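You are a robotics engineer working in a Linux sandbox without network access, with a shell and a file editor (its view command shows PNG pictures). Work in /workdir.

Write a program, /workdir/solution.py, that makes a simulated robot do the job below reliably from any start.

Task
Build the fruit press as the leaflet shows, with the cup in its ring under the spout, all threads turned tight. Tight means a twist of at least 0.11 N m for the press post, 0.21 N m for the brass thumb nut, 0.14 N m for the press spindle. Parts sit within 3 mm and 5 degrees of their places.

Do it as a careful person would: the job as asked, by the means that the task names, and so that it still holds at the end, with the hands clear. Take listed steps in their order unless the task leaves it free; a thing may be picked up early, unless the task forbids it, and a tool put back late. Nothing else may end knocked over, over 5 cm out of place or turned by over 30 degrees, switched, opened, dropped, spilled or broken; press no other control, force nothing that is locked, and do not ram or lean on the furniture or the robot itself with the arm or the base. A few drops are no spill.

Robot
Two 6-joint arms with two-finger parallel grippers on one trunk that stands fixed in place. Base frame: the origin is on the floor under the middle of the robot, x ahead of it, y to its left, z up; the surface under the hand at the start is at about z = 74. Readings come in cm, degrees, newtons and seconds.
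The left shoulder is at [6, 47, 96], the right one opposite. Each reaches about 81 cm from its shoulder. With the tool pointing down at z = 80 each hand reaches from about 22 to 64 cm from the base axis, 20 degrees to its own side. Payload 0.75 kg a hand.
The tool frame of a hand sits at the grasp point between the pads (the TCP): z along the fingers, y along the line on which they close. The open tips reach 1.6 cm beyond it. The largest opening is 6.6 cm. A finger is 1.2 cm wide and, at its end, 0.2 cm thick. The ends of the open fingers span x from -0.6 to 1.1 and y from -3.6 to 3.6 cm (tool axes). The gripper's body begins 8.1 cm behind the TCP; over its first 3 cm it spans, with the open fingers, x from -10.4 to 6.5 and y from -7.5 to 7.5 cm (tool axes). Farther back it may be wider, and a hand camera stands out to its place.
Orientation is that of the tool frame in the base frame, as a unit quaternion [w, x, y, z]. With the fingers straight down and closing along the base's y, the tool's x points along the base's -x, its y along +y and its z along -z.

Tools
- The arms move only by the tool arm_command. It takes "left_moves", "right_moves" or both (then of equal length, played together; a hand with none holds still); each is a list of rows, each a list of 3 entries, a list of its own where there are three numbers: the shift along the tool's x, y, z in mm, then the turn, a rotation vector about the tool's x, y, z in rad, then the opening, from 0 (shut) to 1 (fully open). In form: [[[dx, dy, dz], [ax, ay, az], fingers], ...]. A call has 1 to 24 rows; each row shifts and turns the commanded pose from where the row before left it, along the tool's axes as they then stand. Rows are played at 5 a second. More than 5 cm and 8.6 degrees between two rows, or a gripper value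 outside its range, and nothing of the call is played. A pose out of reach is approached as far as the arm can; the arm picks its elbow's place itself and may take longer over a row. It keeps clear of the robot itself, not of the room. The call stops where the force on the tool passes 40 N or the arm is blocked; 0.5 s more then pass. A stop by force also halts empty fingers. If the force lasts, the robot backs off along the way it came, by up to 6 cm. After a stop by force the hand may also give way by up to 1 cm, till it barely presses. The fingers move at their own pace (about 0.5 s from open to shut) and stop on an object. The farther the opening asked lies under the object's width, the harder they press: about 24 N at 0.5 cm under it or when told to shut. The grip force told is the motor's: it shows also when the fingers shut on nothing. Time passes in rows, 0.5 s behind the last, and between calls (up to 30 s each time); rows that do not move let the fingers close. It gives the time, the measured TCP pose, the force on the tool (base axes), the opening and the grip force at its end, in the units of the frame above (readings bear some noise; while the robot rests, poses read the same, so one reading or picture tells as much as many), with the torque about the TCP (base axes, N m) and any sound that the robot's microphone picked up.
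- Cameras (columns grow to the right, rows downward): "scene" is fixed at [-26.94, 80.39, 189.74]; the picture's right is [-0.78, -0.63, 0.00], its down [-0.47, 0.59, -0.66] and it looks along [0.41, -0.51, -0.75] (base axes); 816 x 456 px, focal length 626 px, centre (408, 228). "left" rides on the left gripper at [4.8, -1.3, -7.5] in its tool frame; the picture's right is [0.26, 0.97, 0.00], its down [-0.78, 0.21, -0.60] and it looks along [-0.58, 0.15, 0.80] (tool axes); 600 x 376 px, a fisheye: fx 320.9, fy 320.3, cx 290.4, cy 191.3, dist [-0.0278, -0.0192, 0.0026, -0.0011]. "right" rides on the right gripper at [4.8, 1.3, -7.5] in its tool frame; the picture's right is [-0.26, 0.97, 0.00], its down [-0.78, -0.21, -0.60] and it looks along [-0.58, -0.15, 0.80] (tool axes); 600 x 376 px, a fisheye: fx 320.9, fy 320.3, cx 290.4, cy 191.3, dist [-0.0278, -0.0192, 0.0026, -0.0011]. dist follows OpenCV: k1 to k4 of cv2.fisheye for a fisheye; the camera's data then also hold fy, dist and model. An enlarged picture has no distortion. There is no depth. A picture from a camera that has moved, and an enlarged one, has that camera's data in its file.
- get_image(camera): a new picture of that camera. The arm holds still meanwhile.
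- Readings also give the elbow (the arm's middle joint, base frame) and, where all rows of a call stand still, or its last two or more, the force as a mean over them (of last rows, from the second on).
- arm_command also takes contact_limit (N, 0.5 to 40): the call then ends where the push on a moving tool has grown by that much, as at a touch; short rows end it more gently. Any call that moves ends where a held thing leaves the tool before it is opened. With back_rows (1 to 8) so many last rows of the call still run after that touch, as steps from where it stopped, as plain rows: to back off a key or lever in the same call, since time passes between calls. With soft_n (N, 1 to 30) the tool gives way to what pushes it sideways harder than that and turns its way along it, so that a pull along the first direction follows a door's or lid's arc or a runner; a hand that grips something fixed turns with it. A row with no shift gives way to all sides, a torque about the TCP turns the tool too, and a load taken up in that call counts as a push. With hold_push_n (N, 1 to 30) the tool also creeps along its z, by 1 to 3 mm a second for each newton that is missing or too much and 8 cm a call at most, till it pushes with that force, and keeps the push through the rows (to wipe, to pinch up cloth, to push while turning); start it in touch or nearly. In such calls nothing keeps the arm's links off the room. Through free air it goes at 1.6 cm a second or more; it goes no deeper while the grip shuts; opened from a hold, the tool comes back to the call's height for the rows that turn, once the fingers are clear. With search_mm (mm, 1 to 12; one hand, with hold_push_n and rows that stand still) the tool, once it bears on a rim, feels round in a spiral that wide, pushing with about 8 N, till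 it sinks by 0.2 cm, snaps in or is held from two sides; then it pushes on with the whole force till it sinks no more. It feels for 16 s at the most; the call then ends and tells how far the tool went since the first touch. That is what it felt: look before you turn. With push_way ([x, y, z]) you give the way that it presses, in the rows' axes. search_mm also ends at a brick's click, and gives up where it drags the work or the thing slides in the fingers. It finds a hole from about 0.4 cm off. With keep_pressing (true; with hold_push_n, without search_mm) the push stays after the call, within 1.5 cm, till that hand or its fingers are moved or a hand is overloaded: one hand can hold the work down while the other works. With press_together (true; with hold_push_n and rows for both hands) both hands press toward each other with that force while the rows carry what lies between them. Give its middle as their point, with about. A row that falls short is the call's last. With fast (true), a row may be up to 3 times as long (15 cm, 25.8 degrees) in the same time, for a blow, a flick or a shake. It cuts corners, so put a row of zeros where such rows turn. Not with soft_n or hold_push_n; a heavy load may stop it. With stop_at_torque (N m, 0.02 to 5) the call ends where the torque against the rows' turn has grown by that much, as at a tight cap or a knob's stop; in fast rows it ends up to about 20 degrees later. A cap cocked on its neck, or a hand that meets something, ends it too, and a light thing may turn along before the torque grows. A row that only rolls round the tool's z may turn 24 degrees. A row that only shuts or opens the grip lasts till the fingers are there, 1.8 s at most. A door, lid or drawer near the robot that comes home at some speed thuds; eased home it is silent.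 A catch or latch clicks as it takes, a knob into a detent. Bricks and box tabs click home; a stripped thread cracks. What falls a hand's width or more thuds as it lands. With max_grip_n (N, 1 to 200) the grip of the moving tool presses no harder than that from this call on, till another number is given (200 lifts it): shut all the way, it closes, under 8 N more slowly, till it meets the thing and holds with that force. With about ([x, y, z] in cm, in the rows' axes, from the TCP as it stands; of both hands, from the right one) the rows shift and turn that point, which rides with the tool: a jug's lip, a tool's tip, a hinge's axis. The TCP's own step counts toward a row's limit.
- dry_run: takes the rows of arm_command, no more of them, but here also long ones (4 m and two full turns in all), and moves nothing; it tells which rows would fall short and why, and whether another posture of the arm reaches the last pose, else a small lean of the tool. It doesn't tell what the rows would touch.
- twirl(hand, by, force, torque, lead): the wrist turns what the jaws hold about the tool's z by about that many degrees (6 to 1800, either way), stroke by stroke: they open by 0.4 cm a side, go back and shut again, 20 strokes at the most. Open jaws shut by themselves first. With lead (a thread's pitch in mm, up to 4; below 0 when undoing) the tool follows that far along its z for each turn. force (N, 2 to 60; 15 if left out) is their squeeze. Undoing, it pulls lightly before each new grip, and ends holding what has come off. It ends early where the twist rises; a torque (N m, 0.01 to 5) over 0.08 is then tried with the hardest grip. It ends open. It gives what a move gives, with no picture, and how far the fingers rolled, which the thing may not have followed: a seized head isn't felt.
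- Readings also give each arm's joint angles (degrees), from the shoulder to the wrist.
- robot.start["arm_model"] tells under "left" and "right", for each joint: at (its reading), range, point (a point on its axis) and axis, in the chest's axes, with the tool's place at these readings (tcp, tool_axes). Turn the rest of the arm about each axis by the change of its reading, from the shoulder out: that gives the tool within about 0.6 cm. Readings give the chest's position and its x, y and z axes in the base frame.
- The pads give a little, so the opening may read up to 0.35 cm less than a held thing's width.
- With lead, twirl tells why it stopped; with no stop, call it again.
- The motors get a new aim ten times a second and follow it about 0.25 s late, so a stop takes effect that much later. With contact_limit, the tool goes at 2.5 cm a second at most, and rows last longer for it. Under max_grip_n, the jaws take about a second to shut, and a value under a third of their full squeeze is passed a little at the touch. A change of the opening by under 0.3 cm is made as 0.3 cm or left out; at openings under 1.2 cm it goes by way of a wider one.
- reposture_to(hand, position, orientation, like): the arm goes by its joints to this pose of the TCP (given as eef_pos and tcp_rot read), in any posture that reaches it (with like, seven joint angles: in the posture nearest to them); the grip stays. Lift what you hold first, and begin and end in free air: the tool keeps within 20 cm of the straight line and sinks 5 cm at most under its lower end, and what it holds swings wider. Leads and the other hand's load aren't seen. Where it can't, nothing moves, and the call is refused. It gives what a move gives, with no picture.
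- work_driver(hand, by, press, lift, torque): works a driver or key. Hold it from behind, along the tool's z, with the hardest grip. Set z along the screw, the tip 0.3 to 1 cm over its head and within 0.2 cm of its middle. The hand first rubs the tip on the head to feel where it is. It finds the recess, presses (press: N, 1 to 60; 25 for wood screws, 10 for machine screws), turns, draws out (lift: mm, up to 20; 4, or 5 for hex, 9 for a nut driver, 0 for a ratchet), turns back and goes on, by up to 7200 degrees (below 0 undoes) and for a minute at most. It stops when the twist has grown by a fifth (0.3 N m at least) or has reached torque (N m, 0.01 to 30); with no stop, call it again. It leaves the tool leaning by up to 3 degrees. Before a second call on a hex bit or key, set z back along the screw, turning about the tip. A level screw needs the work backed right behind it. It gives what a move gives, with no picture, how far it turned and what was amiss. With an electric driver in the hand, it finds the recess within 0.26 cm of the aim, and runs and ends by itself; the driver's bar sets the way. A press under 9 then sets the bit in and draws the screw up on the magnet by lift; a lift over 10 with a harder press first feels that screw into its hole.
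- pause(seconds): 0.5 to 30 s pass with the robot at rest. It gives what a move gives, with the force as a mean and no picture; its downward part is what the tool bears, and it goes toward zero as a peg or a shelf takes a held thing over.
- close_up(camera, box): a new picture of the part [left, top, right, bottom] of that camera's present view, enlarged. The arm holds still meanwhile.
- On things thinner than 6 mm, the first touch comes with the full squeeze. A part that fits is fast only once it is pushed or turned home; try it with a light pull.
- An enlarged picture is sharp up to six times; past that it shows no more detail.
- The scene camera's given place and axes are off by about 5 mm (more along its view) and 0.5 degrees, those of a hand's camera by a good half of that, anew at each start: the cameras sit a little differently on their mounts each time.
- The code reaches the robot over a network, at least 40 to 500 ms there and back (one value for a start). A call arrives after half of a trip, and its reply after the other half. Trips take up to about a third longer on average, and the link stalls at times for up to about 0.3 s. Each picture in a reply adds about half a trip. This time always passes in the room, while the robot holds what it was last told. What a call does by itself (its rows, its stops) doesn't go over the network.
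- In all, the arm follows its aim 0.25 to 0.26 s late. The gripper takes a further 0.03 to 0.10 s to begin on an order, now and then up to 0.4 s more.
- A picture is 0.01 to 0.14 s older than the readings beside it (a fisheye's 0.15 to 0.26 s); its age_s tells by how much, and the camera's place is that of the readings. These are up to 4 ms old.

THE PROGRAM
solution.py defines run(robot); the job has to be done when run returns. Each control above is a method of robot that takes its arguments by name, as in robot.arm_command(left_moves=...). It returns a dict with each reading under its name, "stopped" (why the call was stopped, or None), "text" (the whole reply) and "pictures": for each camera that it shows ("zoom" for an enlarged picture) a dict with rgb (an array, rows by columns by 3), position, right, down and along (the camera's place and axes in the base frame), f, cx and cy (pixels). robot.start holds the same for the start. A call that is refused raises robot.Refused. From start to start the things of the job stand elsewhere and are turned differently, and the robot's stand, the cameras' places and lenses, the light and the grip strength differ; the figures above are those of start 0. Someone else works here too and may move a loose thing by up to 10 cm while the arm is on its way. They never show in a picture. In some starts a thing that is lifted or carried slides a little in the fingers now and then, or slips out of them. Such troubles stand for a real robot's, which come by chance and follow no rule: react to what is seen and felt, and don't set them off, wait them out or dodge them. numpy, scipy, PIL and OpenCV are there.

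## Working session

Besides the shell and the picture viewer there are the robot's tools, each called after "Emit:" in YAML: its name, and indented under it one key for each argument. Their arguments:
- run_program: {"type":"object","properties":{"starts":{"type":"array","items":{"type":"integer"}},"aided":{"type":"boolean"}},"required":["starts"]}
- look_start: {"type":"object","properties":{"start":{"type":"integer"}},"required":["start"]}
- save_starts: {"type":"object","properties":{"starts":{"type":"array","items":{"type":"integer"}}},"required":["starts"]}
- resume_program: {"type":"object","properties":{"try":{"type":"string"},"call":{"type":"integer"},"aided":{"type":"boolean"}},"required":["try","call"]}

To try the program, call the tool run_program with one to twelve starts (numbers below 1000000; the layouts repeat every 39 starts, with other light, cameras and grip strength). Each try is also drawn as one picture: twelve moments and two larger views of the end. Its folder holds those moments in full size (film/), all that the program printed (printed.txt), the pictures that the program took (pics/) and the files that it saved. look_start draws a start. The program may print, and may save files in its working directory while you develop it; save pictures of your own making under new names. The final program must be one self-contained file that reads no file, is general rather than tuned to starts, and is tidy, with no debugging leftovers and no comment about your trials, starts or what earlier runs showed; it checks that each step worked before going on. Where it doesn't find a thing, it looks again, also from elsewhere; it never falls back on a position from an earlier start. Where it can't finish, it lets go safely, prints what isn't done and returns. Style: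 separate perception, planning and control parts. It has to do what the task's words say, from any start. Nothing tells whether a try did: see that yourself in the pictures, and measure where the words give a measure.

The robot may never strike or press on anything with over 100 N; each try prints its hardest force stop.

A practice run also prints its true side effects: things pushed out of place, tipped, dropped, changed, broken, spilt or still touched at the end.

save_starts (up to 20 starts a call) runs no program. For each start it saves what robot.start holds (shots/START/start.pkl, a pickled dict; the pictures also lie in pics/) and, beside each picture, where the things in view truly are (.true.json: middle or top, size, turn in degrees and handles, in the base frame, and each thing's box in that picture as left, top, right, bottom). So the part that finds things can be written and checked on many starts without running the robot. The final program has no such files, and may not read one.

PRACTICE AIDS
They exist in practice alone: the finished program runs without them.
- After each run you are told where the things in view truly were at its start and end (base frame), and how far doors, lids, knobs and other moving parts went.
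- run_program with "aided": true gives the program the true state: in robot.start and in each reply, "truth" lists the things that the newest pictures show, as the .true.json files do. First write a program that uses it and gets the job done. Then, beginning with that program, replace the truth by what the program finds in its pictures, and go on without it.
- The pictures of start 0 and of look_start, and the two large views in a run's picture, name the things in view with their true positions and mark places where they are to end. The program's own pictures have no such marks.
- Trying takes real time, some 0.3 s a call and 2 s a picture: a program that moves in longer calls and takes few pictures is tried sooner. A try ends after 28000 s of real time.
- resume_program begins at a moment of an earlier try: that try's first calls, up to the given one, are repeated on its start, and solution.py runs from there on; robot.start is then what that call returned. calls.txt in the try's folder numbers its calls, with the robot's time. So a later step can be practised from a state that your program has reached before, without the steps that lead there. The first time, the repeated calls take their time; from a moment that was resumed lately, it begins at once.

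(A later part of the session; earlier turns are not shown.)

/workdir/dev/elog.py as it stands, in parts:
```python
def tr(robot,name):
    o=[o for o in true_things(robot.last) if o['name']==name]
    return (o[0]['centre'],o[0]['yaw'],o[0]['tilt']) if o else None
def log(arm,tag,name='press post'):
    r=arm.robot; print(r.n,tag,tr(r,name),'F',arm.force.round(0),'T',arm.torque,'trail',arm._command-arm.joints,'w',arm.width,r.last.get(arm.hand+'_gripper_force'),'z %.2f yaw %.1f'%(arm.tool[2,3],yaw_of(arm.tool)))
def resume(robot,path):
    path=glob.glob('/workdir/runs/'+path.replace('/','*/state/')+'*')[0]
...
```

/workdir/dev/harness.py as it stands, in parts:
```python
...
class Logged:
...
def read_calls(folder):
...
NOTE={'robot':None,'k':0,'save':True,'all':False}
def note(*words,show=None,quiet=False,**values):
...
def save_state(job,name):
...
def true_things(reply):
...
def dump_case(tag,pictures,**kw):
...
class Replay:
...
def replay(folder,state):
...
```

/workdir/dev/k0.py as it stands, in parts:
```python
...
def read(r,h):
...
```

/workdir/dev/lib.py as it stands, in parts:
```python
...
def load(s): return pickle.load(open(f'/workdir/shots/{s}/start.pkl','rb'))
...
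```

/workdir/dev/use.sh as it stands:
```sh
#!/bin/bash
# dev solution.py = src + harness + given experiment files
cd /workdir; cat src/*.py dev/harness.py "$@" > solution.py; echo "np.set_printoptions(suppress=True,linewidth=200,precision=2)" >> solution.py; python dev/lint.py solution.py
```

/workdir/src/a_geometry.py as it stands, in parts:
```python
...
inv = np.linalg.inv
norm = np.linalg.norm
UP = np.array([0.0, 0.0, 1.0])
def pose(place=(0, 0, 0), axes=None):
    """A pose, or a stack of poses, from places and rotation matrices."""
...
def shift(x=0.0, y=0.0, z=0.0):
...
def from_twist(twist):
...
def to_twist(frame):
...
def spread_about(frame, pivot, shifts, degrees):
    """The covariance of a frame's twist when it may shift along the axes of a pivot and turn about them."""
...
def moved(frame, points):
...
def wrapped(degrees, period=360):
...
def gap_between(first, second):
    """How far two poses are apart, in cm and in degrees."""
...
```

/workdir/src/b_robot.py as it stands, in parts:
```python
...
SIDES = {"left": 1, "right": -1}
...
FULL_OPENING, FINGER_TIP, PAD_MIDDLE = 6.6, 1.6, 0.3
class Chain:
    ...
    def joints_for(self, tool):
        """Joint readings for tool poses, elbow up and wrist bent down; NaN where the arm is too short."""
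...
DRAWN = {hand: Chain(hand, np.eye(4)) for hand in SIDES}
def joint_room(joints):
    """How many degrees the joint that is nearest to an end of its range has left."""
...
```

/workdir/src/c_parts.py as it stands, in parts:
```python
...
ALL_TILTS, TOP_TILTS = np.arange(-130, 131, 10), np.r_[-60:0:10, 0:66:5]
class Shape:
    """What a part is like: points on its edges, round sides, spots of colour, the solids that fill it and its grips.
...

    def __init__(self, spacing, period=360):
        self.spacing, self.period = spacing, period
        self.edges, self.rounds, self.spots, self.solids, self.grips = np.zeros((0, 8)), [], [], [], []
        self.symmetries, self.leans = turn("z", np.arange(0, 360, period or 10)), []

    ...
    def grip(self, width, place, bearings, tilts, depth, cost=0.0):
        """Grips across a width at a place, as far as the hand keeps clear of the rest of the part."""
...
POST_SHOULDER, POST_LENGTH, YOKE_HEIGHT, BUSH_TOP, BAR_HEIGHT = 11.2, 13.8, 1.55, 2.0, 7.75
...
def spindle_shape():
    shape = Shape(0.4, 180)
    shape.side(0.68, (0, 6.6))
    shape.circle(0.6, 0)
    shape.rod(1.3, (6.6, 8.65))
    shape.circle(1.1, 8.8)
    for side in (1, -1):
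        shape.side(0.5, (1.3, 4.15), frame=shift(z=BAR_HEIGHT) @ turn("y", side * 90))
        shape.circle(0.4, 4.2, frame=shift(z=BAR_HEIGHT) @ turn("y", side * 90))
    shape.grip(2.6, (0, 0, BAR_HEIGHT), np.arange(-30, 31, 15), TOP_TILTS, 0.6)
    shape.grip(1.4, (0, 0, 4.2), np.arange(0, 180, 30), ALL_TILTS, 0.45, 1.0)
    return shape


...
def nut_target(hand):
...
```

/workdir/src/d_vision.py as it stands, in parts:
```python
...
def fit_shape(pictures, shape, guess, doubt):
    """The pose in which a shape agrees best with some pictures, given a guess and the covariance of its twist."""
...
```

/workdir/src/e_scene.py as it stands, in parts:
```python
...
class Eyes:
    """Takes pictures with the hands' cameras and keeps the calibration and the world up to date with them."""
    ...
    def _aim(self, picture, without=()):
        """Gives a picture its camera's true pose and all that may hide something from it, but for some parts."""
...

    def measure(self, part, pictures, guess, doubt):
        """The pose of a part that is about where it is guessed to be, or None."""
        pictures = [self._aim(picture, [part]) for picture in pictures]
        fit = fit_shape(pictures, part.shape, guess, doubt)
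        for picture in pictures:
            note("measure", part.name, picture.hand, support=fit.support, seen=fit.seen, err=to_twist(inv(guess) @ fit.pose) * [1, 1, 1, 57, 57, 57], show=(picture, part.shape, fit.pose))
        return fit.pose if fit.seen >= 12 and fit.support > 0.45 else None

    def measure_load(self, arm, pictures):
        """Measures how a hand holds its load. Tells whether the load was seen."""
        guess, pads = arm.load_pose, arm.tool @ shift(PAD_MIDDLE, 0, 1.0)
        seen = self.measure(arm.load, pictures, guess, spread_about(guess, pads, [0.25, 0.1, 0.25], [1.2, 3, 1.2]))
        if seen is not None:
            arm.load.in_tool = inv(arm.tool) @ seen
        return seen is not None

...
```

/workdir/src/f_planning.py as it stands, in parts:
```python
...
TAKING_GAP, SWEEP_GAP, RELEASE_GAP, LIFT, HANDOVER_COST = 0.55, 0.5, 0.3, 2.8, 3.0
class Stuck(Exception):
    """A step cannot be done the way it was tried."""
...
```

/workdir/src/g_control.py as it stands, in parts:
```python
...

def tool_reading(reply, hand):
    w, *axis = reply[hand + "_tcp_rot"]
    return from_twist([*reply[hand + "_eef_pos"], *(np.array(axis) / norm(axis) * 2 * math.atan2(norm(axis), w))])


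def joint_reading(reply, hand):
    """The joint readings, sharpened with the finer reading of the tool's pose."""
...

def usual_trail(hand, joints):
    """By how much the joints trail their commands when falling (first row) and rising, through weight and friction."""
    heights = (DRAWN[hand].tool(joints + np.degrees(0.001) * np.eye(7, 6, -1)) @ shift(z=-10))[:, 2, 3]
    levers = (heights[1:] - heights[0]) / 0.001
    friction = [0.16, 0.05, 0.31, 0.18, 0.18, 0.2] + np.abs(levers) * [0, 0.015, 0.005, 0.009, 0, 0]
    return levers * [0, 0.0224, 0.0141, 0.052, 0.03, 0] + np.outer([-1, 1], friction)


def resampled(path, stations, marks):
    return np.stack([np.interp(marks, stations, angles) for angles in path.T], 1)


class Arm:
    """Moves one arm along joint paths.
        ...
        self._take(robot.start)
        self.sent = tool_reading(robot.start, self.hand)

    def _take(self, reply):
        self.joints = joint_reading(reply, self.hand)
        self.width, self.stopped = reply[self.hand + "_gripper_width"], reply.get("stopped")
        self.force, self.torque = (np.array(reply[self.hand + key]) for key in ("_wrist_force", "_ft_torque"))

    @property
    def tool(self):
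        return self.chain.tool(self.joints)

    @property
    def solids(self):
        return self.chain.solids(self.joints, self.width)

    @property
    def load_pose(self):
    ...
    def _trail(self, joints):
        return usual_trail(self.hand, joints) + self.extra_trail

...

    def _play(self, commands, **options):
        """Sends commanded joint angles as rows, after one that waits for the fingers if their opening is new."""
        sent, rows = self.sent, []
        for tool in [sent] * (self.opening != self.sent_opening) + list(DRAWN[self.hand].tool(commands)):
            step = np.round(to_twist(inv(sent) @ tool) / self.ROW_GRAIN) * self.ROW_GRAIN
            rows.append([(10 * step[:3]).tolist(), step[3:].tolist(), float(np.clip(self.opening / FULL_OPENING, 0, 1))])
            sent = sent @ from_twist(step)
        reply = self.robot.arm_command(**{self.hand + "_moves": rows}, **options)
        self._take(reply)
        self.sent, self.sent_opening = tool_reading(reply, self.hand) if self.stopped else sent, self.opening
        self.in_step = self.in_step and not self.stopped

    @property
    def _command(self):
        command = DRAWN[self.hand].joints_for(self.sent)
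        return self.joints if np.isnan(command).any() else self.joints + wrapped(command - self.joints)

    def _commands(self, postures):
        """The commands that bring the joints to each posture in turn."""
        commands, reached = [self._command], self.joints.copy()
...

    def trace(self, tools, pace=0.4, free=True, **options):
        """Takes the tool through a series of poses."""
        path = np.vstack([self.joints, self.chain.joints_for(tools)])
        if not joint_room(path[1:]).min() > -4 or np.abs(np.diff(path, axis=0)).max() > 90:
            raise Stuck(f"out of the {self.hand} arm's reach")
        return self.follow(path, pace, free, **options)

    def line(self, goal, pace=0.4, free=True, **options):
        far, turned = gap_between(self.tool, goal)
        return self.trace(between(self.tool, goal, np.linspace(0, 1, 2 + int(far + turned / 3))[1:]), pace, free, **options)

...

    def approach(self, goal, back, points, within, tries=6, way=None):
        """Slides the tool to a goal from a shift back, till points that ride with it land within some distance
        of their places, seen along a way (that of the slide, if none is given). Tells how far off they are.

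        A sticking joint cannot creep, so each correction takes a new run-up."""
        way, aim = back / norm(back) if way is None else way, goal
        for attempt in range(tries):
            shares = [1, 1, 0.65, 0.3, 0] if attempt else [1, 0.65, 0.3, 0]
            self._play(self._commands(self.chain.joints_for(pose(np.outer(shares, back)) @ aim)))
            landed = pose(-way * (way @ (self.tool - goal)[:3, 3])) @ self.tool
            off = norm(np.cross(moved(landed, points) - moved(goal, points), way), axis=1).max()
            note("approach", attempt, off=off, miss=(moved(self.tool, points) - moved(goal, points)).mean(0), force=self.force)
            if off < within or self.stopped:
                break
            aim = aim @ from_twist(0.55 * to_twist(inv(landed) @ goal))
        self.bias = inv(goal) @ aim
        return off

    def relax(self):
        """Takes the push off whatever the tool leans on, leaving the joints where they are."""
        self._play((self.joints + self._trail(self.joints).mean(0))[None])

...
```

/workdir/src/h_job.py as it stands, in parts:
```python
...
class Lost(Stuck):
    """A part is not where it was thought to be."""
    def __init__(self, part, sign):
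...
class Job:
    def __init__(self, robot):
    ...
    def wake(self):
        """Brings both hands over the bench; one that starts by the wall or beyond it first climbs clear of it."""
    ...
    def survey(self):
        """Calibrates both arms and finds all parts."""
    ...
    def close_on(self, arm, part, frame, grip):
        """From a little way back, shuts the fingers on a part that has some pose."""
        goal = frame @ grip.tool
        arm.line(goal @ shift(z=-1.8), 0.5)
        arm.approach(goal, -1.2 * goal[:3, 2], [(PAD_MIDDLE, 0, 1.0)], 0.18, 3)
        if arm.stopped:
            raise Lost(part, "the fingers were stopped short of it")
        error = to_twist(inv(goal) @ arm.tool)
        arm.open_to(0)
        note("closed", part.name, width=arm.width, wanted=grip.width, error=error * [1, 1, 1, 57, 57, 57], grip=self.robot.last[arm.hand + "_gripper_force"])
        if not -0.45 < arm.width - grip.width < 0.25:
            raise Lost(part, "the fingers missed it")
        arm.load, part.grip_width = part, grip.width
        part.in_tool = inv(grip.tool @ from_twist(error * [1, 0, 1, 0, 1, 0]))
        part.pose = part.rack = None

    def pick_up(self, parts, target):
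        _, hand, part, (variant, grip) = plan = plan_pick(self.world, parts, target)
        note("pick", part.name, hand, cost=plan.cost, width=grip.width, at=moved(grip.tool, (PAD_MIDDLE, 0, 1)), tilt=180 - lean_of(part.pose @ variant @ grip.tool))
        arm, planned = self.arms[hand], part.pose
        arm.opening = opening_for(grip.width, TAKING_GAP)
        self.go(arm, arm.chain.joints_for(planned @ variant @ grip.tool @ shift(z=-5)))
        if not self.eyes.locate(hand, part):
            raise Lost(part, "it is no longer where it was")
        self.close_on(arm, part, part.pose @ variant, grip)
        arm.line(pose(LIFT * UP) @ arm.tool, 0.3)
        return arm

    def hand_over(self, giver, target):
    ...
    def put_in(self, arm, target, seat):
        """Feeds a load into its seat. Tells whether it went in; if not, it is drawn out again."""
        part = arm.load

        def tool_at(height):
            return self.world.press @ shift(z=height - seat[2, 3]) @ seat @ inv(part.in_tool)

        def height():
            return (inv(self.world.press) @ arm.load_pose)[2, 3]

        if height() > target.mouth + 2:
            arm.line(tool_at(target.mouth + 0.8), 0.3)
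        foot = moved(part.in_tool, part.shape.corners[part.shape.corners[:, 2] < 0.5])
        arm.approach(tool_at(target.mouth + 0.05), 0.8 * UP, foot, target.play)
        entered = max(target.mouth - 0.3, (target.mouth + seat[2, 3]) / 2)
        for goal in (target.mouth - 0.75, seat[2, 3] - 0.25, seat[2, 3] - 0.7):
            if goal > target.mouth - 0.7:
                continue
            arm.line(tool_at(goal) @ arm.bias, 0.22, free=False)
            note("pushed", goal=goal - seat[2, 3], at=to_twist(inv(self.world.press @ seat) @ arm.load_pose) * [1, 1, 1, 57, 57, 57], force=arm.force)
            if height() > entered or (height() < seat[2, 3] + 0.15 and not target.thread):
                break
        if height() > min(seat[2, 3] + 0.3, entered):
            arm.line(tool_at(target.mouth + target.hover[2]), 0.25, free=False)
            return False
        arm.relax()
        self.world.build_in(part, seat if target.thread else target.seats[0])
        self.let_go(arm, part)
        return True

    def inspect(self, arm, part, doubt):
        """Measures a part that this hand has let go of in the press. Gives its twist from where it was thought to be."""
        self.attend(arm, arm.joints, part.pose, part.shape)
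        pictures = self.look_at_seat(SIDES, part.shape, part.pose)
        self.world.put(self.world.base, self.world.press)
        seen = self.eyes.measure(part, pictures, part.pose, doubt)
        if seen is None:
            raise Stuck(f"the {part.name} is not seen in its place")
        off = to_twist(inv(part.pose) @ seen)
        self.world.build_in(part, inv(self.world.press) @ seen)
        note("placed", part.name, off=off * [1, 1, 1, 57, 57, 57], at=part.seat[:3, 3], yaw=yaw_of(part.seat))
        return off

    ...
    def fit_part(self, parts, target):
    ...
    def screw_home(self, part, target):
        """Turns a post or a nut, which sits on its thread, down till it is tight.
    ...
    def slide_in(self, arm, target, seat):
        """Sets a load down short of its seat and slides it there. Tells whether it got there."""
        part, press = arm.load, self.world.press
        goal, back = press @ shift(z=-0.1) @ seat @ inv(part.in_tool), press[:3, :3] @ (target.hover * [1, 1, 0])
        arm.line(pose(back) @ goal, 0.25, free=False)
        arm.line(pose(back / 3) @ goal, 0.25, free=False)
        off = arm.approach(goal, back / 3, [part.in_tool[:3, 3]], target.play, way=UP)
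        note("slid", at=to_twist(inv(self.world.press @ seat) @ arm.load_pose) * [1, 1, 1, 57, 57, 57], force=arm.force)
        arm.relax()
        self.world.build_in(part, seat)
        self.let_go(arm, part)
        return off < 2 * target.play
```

View /tmp/m.png

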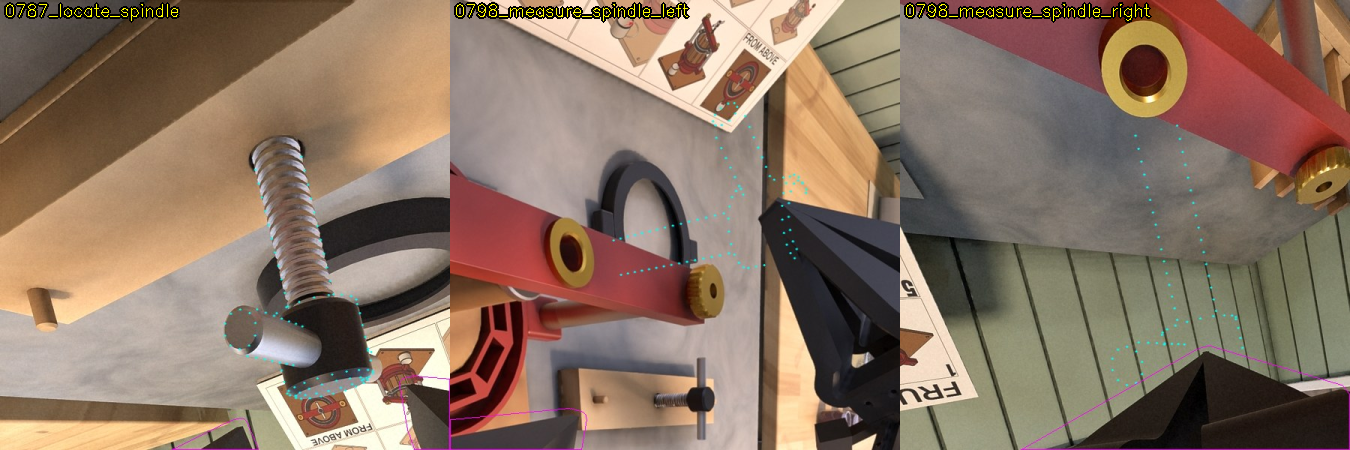

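```bash
cd /workdir; for r in runs/031_start23 runs/031_start26; do grep proof $r/notes.txt | sed -E 's/.*twist=([^ ]+) .*/\1/' | tr '\n' ' '; echo; done; cat > dev/t42.py <<'E'
exec(open('/workdir/dev/lib.py').read())
f,h,a,b=sys.argv[1],sys.argv[2],int(sys.argv[3]),int(sys.argv[4])
for i,(n,kw,e) in enumerate(read_calls(f)[:b],1):
    if i>=a and h+'_gripper_width' in e: print(i,n[:6],len(kw.get(h+'_moves',[])),'w',e[h+'_gripper_width'],'g',e[h+'_gripper_force'],'T',e[h+'_ft_torque'],'F',e[h+'_wrist_force'],'p',e[h+'_eef_pos'],'q6',e[h+'_joint angles'][6],(e.get('stopped') or '')[:40])
E
python dev/t42.py runs/033_start26 left 416 424; python dev/t42.py runs/033_start26 left 476 485;  python dev/t42.py runs/033_start21 right 524 530; tail -3 runs/033_start21/calls.txt | cut -c1-300
```

```text
0.08 0.17 0.24 0.19 0.16 0.04 0.21 0.28 0.20 0.12 0.20 0.11 0.09 0.18 0.22 0.13 0.11 0.13 0.18 0.15 0.18 -0.04 0.04 0.01 -0.03 0.00 0.01 0.03 0.00 -0.01 
0.13 0.11 0.24 0.21 0.16 0.09 0.16 0.24 0.17 0.12 0.06 -0.06 0.04 0.14 0.09 0.11 0.03 -0.01 0.07 0.06 
416 arm_co 1 w 2.9 g 33.2 T [0.03, 0.19, 0.0] F [7.8, -4.3, 1.1] p [51.13, 21.3, 95.58] q6 160.9 
417 arm_co 11 w 2.83 g 33.4 T [-0.07, -0.04, 0.11] F [-3.9, 2.8, 0.2] p [51.32, 21.31, 95.61] q6 126.9 
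418 arm_co 8 w 4.03 g 0.1 T [0.05, 0.02, 0.01] F [4.2, -2.8, 0.5] p [51.16, 21.33, 95.64] q6 160.6 
419 arm_co 1 w 2.86 g 32.8 T [-0.12, 0.27, -0.08] F [7.2, -2.9, 1.0] p [51.13, 21.32, 95.65] q6 160.8 
420 arm_co 11 w 2.86 g 33.5 T [-0.06, -0.04, 0.1] F [-5.1, 2.9, -0.1] p [51.32, 21.31, 95.68] q6 126.5 
421 arm_co 8 w 3.96 g 0.0 T [0.02, 0.06, -0.02] F [7.0, -3.2, 1.4] p [51.14, 21.32, 95.57] q6 160.5 
422 arm_co 1 w 2.9 g 33.2 T [0.06, 0.14, -0.05] F [5.4, -3.0, 0.9] p [51.12, 21.31, 95.56] q6 160.6 
423 arm_co 11 w 2.86 g 32.5 T [0.03, -0.16, 0.11] F [-6.9, 3.1, 0.4] p [51.31, 21.41, 95.63] q6 126.5 
424 arm_co 8 w 3.94 g 0.1 T [0.03, -0.03, -0.01] F [4.5, -2.4, 0.3] p [51.17, 21.35, 95.6] q6 160.4 
476 arm_co 4 w 3.98 g 0.1 T [0.05, 0.04, -0.02] F [5.6, -3.2, 1.3] p [51.24, 21.16, 96.09] q6 160.9 
477 arm_co 1 w 2.9 g 33.5 T [-0.1, 0.21, 0.02] F [5.9, -4.2, 3.3] p [51.25, 21.17, 96.04] q6 160.9 
478 arm_co 11 w 2.81 g 32.9 T [-0.08, 0.11, 0.23] F [3.6, -3.9, 1.6] p [51.31, 20.68, 96.0] q6 127.3 
479 arm_co 8 w 4.0 g 0.1 T [0.1, 0.06, -0.04] F [6.4, -3.7, 0.3] p [51.13, 21.28, 95.6] q6 160.8 
480 arm_co 1 w 2.9 g 33.3 T [-0.15, -0.05, 0.0] F [2.1, -1.6, -0.7] p [51.11, 21.27, 95.62] q6 160.9 
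481 arm_co 11 w 2.9 g 32.6 T [-0.08, -0.05, 0.25] F [-4.0, 3.2, 0.6] p [51.27, 21.38, 95.63] q6 127.7 
482 arm_co 9 w 4.0 g 0.1 T [0.01, 0.08, -0.02] F [5.5, -2.9, 0.1] p [51.23, 21.36, 95.66] q6 160.5 
483 arm_co 1 w 2.9 g 32.5 T [0.05, 0.19, -0.04] F [5.7, -2.6, -0.2] p [51.14, 21.25, 95.66] q6 160.7 
484 arm_co 11 w 2.9 g 32.5 T [0.0, 0.09, 0.29] F [-2.1, 1.1, -0.7] p [51.31, 21.34, 95.7] q6 127.5 
485 arm_co 9 w 4.0 g 0.1 T [-0.01, 0.09, 0.02] F [5.7, -4.6, 0.9] p [51.17, 21.32, 95.6] q6 160.7 
524 arm_co 1 w 3.63 g 0.1 T [-0.01, -0.07, -0.04] F [-5.7, -3.3, -1.5] p [50.64, -5.32, 95.49] q6 -67.6 
525 arm_co 5 w 3.63 g 0.2 T [0.06, -0.02, -0.04] F [0.2, 1.9, -1.6] p [50.83, -6.19, 97.16] q6 -67.0 
526 arm_co 5 w 3.63 g 0.2 T [0.01, -0.1, -0.04] F [1.6, 0.6, -0.8] p [51.14, -7.62, 99.67] q6 -66.3 
526 1349.0 s arm_command
527 1349.4 s close_up
528 1349.9 s close_up
```

```bash
cd /workdir; cat dev/t36.py; ls runs | tail -22 | tr '\n' ' '; grep -l "press yoke\|thumb nut" -r runs/030*/printed.txt; head -c 2500 runs/030*/printed.txt | tail -c 1800
```

```text
exec(open('/workdir/dev/lib.py').read())
folder,hand,a,b,name=sys.argv[1],sys.argv[2],int(sys.argv[3]),int(sys.argv[4]),sys.argv[5]
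C=read_calls(folder); sent=None
for i,(n,kw,e) in enumerate(C):
    if n=='reposture_to' and kw['hand']==hand: sent=tool_reading({hand+'_tcp_rot':kw['orientation'],hand+'_eef_pos':kw['position']},hand); q=joint_reading(e,hand)
    if n=='arm_command' and hand+'_moves' in kw and sent is not None:
        c0=DRAWN[hand].joints_for(sent)
        for r in kw[hand+'_moves']: sent=sent@from_twist(np.r_[np.array(r[0])/10,r[1]])
        c=DRAWN[hand].joints_for(sent); q2=joint_reading(e,hand); T=DRAWN[hand].tool(q2)
        o=[(o['centre'][2],o['yaw'],o['tilt']) for o in true_things(e) if name in o['name']]
        if a<=i+1<=b: print(i+1,len(kw[hand+'_moves']),'q',q2.round(1),'trail',wrapped(c-q2),'tcp',T[:3,3],'w',e[hand+'_gripper_width'],'F',np.array(e[hand+'_wrist_force']).round(),'T',e[hand+'_ft_torque'][2],o[:1],'STOP' if e.get('stopped') else '')
        if e.get('stopped'): sent=tool_reading(e,hand)
        q=q2
019_start26 020_start23 020_start26 021_start23 022_start23 023_start23 024_start23 025_start23 026_start23 027_start23 028_start23 029_start23 030_start23 031_start21 031_start23 031_start26 032_start21 032_start23 032_start26 033_start21 033_start23 033_start26 STUCK the nut 2 is not seen in its place
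```

```bash
cd /workdir; ls runs/033_start21/state; cat > dev/t40.py <<'E'
exec(open('/workdir/dev/lib.py').read())
exec(open('/workdir/dev/elog.py').read())
os.makedirs('/tmp/rp',exist_ok=True); os.chdir('/tmp/rp')
st=sorted(glob.glob('/workdir/runs/033_start21/state/*nut*'))[0].split('/')[-1]
r,job=replay('/workdir/runs/033_start21',st); W=job.world; NOTE['save']=False
f0=Arm.follow
def follow(s,path,*a,**k):
    if r.n>=526: print('path',len(path),path[:3],path[-1],'cmd',s._command,'joints',s.joints, 'pace',a)
    return f0(s,path,*a,**k)
Arm.follow=follow
p0=Arm._play
def play(s,c,**k):
    if r.n>=526: print(c)
    return p0(s,c,**k)
Arm._play=play
try: t=nut_target('right'); p=job.fit_part([p for p in W.nuts if p.rack is W.post_rack],t); job.screw_home(p,t)
except Replay.End as e: print(repr(e))
E
export OMP_NUM_THREADS=1 OPENBLAS_NUM_THREADS=1; time python dev/t40.py; python - <<'E'
exec(open('/workdir/dev/lib.py').read())
import collections
g=collections.defaultdict(float)
for f in glob.glob('/workdir/runs/*/printed.txt'):
    d=os.path.dirname(f)
    if os.path.exists(d+'/notes.txt'):
        import re
        v=[float(x) for x in re.findall(r'grip=([0-9.]+)',open(d+'/notes.txt').read())]
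        if v: g[d.split('start')[1]]=np.median(v)
print(dict(g))
E
```

```text
189_post.pkl
313_post.pkl
338_yoke.pkl
443_nut.pkl
67_ram.pkl
path 5 [[ 33.35  44.15  38.11  24.01  84.24 -66.28]
 [ 33.68  44.26  39.14  23.95  82.96 -66.57]
 [ 34.02  44.36  40.17  23.88  81.67 -66.86]] [ 34.68  44.57  42.23  23.76  79.1  -67.44] cmd [ 33.16  41.64  37.77  24.5   83.98 -66.31] joints [ 33.35  44.15  38.11  24.01  84.24 -66.28] pace (1.0,)
[[ 34.74  44.04  42.22  23.91  78.76 -67.9 ]]
End('528 arm_command')
{'23': np.float64(32.849999999999994), '21': np.float64(27.15), '26': np.float64(33.05)}
real	0m1.952s
user	0m1.889s
sys	0m0.048s
```

```bash
cd /workdir; cat > dev/t43.py <<'E'
exec(open('/workdir/dev/lib.py').read())
import collections
D=collections.defaultdict(list)
names={0.88:'stave',1.72:'post',1.46:'hoop',2.98:'yoke',2.86:'nut',2.70:'ram',5.45:'cup'}
for folder in sorted(glob.glob('/workdir/runs/03[23]_*')+glob.glob('/workdir/runs/020_*')):
  C=read_calls(folder)
  for hand in SIDES:
    sent=None
    for i,(n,kw,e) in enumerate(C):
        if n=='reposture_to' and kw['hand']==hand: sent=tool_reading({hand+'_tcp_rot':kw['orientation'],hand+'_eef_pos':kw['position']},hand); q=joint_reading(e,hand)
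        if n=='arm_command' and hand+'_moves' in kw and sent is not None:
            cs=[]
            for r in kw[hand+'_moves']: sent=sent@from_twist(np.r_[(np.array(r[0])).round(1)/10,np.round(r[1],4)]); cs.append(DRAWN[hand].joints_for(sent))
            q2=joint_reading(e,hand); c=cs[-1]
            if len(cs)>=6 and norm((DRAWN[hand].tool(q2)-DRAWN[hand].tool(q))[:3,3])>6 and not e.get('stopped'):
                w=e[hand+'_gripper_width']; g=e[hand+'_gripper_force']
                name='none' if g<5 else names[min(names,key=lambda k:abs(k-w))]
                d=cs[-1]-cs[-3]; tr=wrapped(c-q2)-usual_trail(hand,q2)[(d>0)*1,range(6)]
                lev=DRAWN[hand].tool(q2+np.degrees(0.001)*np.eye(7,6,-1))[:,2,3]; lev=(lev[1:]-lev[0])/0.001
                D[name].append((np.where(np.abs(d)>0.4,tr,np.nan),lev,np.sign(d)))
            if e.get('stopped'): sent=None
            q=q2
for k,v in D.items():
    tr,lev,sg=map(np.array,zip(*v)); print(k,len(v))
    for j in (1,2,3,4):
        out=[]
        for s in (-1,1):
            m=~np.isnan(tr[:,j])&(sg[:,j]==s)
            if m.any(): out.append('dir %+d n=%2d surprise %.2f+-%.2f lever %.1f'%(s,m.sum(),np.median(tr[m,j]),tr[m,j].std(),np.median(lev[m,j])))
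        if j!=3: print('   j',j,' | '.join(out))
E
export OMP_NUM_THREADS=1 OPENBLAS_NUM_THREADS=1; time python dev/t43.py
```

```text
none 356
   j 1 dir -1 n=130 surprise 0.03+-0.21 lever -41.9 | dir +1 n=154 surprise -0.05+-0.25 lever -54.0
   j 2 dir -1 n=125 surprise -0.01+-0.48 lever -34.2 | dir +1 n=168 surprise 0.04+-0.30 lever -32.4
   j 4 dir -1 n=172 surprise -0.08+-0.27 lever -4.4 | dir +1 n=137 surprise -0.07+-0.27 lever -3.5
stave 33
   j 1 dir -1 n= 5 surprise -0.27+-0.27 lever -55.1 | dir +1 n=20 surprise -0.13+-0.26 lever -57.6
   j 2 dir -1 n=18 surprise 0.14+-0.43 lever -33.5 | dir +1 n= 3 surprise 0.38+-0.42 lever -29.1
   j 4 dir -1 n= 6 surprise -0.10+-0.25 lever -3.1 | dir +1 n=15 surprise -0.11+-0.30 lever -4.2
ram 21
   j 1 dir -1 n= 1 surprise -0.87+-0.00 lever -60.8 | dir +1 n=11 surprise -0.20+-0.20 lever -57.8
   j 2 dir -1 n=13 surprise 0.06+-0.33 lever -35.1 | dir +1 n= 7 surprise 0.01+-0.37 lever -35.6
   j 4 dir -1 n= 9 surprise -0.31+-0.29 lever -6.1 | dir +1 n= 4 surprise -0.39+-0.27 lever -6.2
hoop 2
   j 1 dir +1 n= 1 surprise -0.03+-0.00 lever -59.4
   j 2 dir -1 n= 2 surprise -0.63+-0.20 lever -28.7
   j 4 dir -1 n= 1 surprise 0.07+-0.00 lever -1.9 | dir +1 n= 1 surprise -0.01+-0.00 lever 4.4
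post 28
   j 1 dir -1 n= 6 surprise -0.47+-0.06 lever -59.1 | dir +1 n=14 surprise -0.18+-0.16 lever -54.2
   j 2 dir -1 n=15 surprise -0.36+-0.37 lever -33.5 | dir +1 n= 7 surprise -0.02+-0.16 lever -33.6
   j 4 dir -1 n= 6 surprise -0.05+-0.22 lever -5.0 | dir +1 n=11 surprise -0.29+-0.20 lever -5.8
yoke 16
   j 1 dir -1 n= 5 surprise -0.46+-0.17 lever -45.0 | dir +1 n= 9 surprise -0.30+-0.25 lever -52.6
   j 2 dir -1 n= 7 surprise -0.40+-0.37 lever -31.2 | dir +1 n= 1 surprise -0.41+-0.00 lever -39.7
   j 4 dir -1 n= 4 surprise 0.12+-0.26 lever -4.2 | dir +1 n= 5 surprise -0.08+-0.19 lever -0.8
nut 15
   j 1 dir -1 n= 4 surprise -0.18+-0.24 lever -62.0 | dir +1 n= 7 surprise -0.06+-0.22 lever -61.3
   j 2 dir -1 n= 8 surprise 0.05+-0.36 lever -37.2 | dir +1 n= 6 surprise 0.16+-0.32 lever -40.3
   j 4 dir -1 n= 4 surprise -0.25+-0.05 lever -6.5 | dir +1 n= 5 surprise -0.04+-0.24 lever 1.8
cup 1
   j 1 dir +1 n= 1 surprise -0.16+-0.00 lever -48.9
   j 2 dir -1 n= 1 surprise 0.29+-0.00 lever -25.5
   j 4 dir -1 n= 1 surprise -0.69+-0.00 lever -0.1
real	0m3.221s
user	0m3.058s
sys	0m0.143s
```

```bash
cd /workdir; python - <<'E'
p='src/g_control.py'; s=open(p).read()
a=s.index("def usual_trail("); b=s.index("def resampled(")
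s=s[:a]+'''def usual_trail(hand, joints, load=0.0):
    """By how much the joints trail their commands when falling (first row) and rising, through friction, the arm's
    weight and that of a load (N)."""
    tools = DRAWN[hand].tool(joints + np.degrees(0.001) * np.eye(7, 6, -1))
    own, outer = ((heights[1:] - heights[0]) / 0.001 for heights in ((tools @ shift(z=z))[:, 2, 3] for z in (-10, 1)))
    friction = [0.16, 0.05, 0.31, 0.18, 0.18, 0.2] + np.abs(own) * [0, 0.015, 0.005, 0.009, 0, 0]
    return own * [0, 0.0224, 0.0141, 0.052, 0.03, 0] + load * outer / JOINT_STIFFNESS + np.outer([-1, 1], friction)


'''+s[b:]
s=s.replace('''def tool_reading(''','''JOINT_STIFFNESS = np.array([140, 140, 140, 17.5, 17.5, 17.5])


def tool_reading(''',1)
s=s.replace("return usual_trail(self.hand, joints) + self.extra_trail","return usual_trail(self.hand, joints, self.load.shape.weight if self.load else 0) + self.extra_trail")
a=s.index("    def _play("); b=s.index("    @property\n    def _command(")
s=s[:a]+'''    def _play(self, commands, **options):
        """Sends commanded joint angles as rows, after one that waits for the fingers if their opening is new."""
        sent, rows = self.sent, []
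        for tool in [sent] * (self.opening != self.sent_opening) + list(DRAWN[self.hand].tool(commands)):
            far, turned = gap_between(sent, tool)
            for pieces in range(1 + int(max(far / 4.9, turned / 8.5)), 0, -1):
                step = np.round(to_twist(inv(sent) @ tool) / pieces / self.ROW_GRAIN) * self.ROW_GRAIN
                sent = sent @ from_twist(step)
                rows.append(([(10 * step[:3]).tolist(), step[3:].tolist(), min(1.0, self.opening / FULL_OPENING)], sent))
        for first in range(0, len(rows), 24):
            moves, ends = zip(*rows[first:first + 24])
            reply = self.robot.arm_command(**{self.hand + "_moves": list(moves)}, **options)
            self._take(reply)
            self.sent, self.sent_opening = ends[-1], self.opening
            if self.stopped:
                self.sent, self.in_step = tool_reading(reply, self.hand), False
                return

'''+s[b:]
a=s.index("    def approach("); b=s.index("    def relax(")
s=s[:a]+'''    def approach(self, goal, back, points, within, tries=6, loose=(0, 0, 0), sunk=np.inf):
        """Slides the tool to a goal from a shift back, till points that ride with it land within some distance of
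        their places, not counting a loose direction, or have sunk so far against it. Tells how far off they are.

        A sticking joint cannot creep, so each correction takes a new run-up."""
        loose, aim = np.array(loose, float), goal
        for attempt in range(tries):
            shares = [1, 1, 0.65, 0.3, 0] if attempt else [1, 0.65, 0.3, 0]
            commands = self._commands(self._postures(pose(np.outer(shares, back)) @ aim))
            self._play(commands)
            short = loose @ (self.tool - goal)[:3, 3]
            landed = pose(-short * loose) @ self.tool
            misses = moved(landed, points) - moved(goal, points)
            off = norm(misses - np.outer(misses @ loose, loose), axis=1).max()
            note("approach", attempt, off=off, miss=(moved(self.tool, points) - moved(goal, points)).mean(0), force=self.force)
            if off < within or -short > sunk or self.stopped or attempt == tries - 1:
                break
            aim = aim @ from_twist(0.55 * to_twist(inv(landed) @ goal))
        self.bias = inv(goal) @ aim
        return off

'''+s[b:]
s=s.replace('''            commands = self._commands(self._postures(pose(np.outer(shares, back)) @ aim))
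            self._play(commands)
''','''            self._play(self._commands(self._postures(pose(np.outer(shares, back)) @ aim)))
''')
a=s.index("    def trace("); b=s.index("    def line(")
s=s[:a]+'''    def _postures(self, tools):
        postures = self.chain.joints_for(tools)
        if not joint_room(postures).min() > -4 or np.abs(np.diff([self.joints, *postures], axis=0)).max() > 90:
            raise Stuck(f"the way is out of the {self.hand} arm's reach")
        return postures

    def trace(self, tools, pace=0.4, free=True, **options):
        """Takes the tool through a series of poses."""
        return self.follow(np.vstack([self.joints, self._postures(tools)]), pace, free, **options)

'''+s[b:]
open(p,'w').write(s)

p='src/c_parts.py'; s=open(p).read()
s=s.replace('''    def __init__(self, spacing, period=360):
        self.spacing, self.period = spacing, period''','''    def __init__(self, spacing, period=360, weight=0.0):
        self.spacing, self.period, self.weight = spacing, period, weight''')
for fn,w in (('stave','0.25'),('ram','0.6'),('cup','0.4'),('hoop','0.6'),('yoke','1.2'),('post','0.9'),('nut','0.3'),('spindle','0.8')):
    i=s.index(f'def {fn}_shape():'); j=s.index('Shape(',i); k=s.index(')',j); s=s[:k]+f', weight={w}'+s[k:]
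s=s.replace("shape.grip(2.6, (0, 0, BAR_HEIGHT), np.arange(-30, 31, 15), TOP_TILTS, 0.6)","shape.grip(2.6, (0, 0, BAR_HEIGHT + 0.15), np.arange(-30, 31, 15), TOP_TILTS, 1.1)")
open(p,'w').write(s)

p='src/h_job.py'; s=open(p).read()
s=s.replace("[(PAD_MIDDLE, 0, 1.0)], 0.18, 3)","[(PAD_MIDDLE, 0, 1.0)], 0.2, 4)")
s=s.replace('''        arm.line(pose(LIFT * UP) @ arm.tool, 0.3)
        return arm
''','''        taken_at = arm.load_pose
        arm.line(pose(LIFT * UP) @ arm.tool, 0.3)
        if arm.width < grip.width - 0.5:
            arm.load, part.pose = None, taken_at
            raise Lost(part, "it has left the fingers")
        return arm
''')
s=s.replace('''        if height() > target.mouth + 2:
            arm.line(tool_at(target.mouth + 0.8), 0.3)
''','''        if height() > target.mouth + 2:
            arm.line(tool_at(target.mouth + 1.1), 0.3)
''')
s=s.replace("arm.approach(tool_at(target.mouth + 0.05), 0.8 * UP, foot, target.play)","above = 0.3 if target.thread else 0.05\n        arm.approach(tool_at(target.mouth + above), 0.8 * UP, foot, target.play, loose=UP, sunk=above + 0.35)")
s=s.replace("        if height() > min(seat[2, 3] + 0.3, entered):","        if not seat[2, 3] - 0.35 < height() < min(seat[2, 3] + 0.3, entered):")
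s=s.replace("            if height() > entered or (height() < seat[2, 3] + 0.15 and not target.thread):","            if height() > entered or height() < seat[2, 3] + 0.15:")
s=s.replace("target.play, way=UP)","target.play, loose=UP)")
s=s.replace("self.eyes.measure(part, pictures, part.pose, doubt)","self.eyes.measure(part, pictures, part.pose, [doubt, 9 * doubt])")
open(p,'w').write(s)

p='src/e_scene.py'; s=open(p).read()
s=s.replace('''    def measure(self, part, pictures, guess, doubt):
        """The pose of a part that is about where it is guessed to be, or None."""
        pictures = [self._aim(picture, [part]) for picture in pictures]
        fit = fit_shape(pictures, part.shape, guess, doubt)
''','''    def measure(self, part, pictures, guess, doubts):
        """The pose of a part that is about where it is guessed to be, or None. A wider doubt has to pay off."""
        pictures, fit = [self._aim(picture, [part]) for picture in pictures], None
        for doubt in doubts:
            if fit is None or fit.support < 0.75:
                wider = fit_shape(pictures, part.shape, guess, doubt)
                fit = wider if fit is None or (wider.support > fit.support + 0.05 and wider.seen > 0.7 * fit.seen) else fit
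''')
s=s.replace("guess, spread_about(guess, pads, [0.25, 0.1, 0.25], [1.2, 3, 1.2]))","guess, [spread_about(guess, pads, [slide, 0.1, slide], [1.2, swing, 1.2])\n                                                        for slide, swing in ((0.25, 3), (0.3, 7), (0.6, 14))])")
open(p,'w').write(s)
E
cat > dev/e26.py <<'E'
def run(robot):
    robot=NOTE['robot']=Logged(robot); job=Job(robot); t0=time.time(); job.wake(); W=job.world
    Eyes.search=lambda *a,**k: True
    try: job.survey()
    except Stuck as e: print('STUCK',e); return
    dump_case('survey',job.pictures,values=job.calibration.values,truth=true_things(robot.start)); save_state(job,'survey')
    print('press',job.calibration.values[:4],'n',len(job.pictures),'cpu %.0f real %.0f'%(time.process_time(),time.time()-t0))
E
dev/use.sh dev/e26.py; (for i in $(seq 40); do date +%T; top -bn1 | head -14 | tail -8 | cut -c1-100; sleep 20; done > /tmp/top.log 2>&1 &)
```

```text
undefined tr in stroke 2026
```

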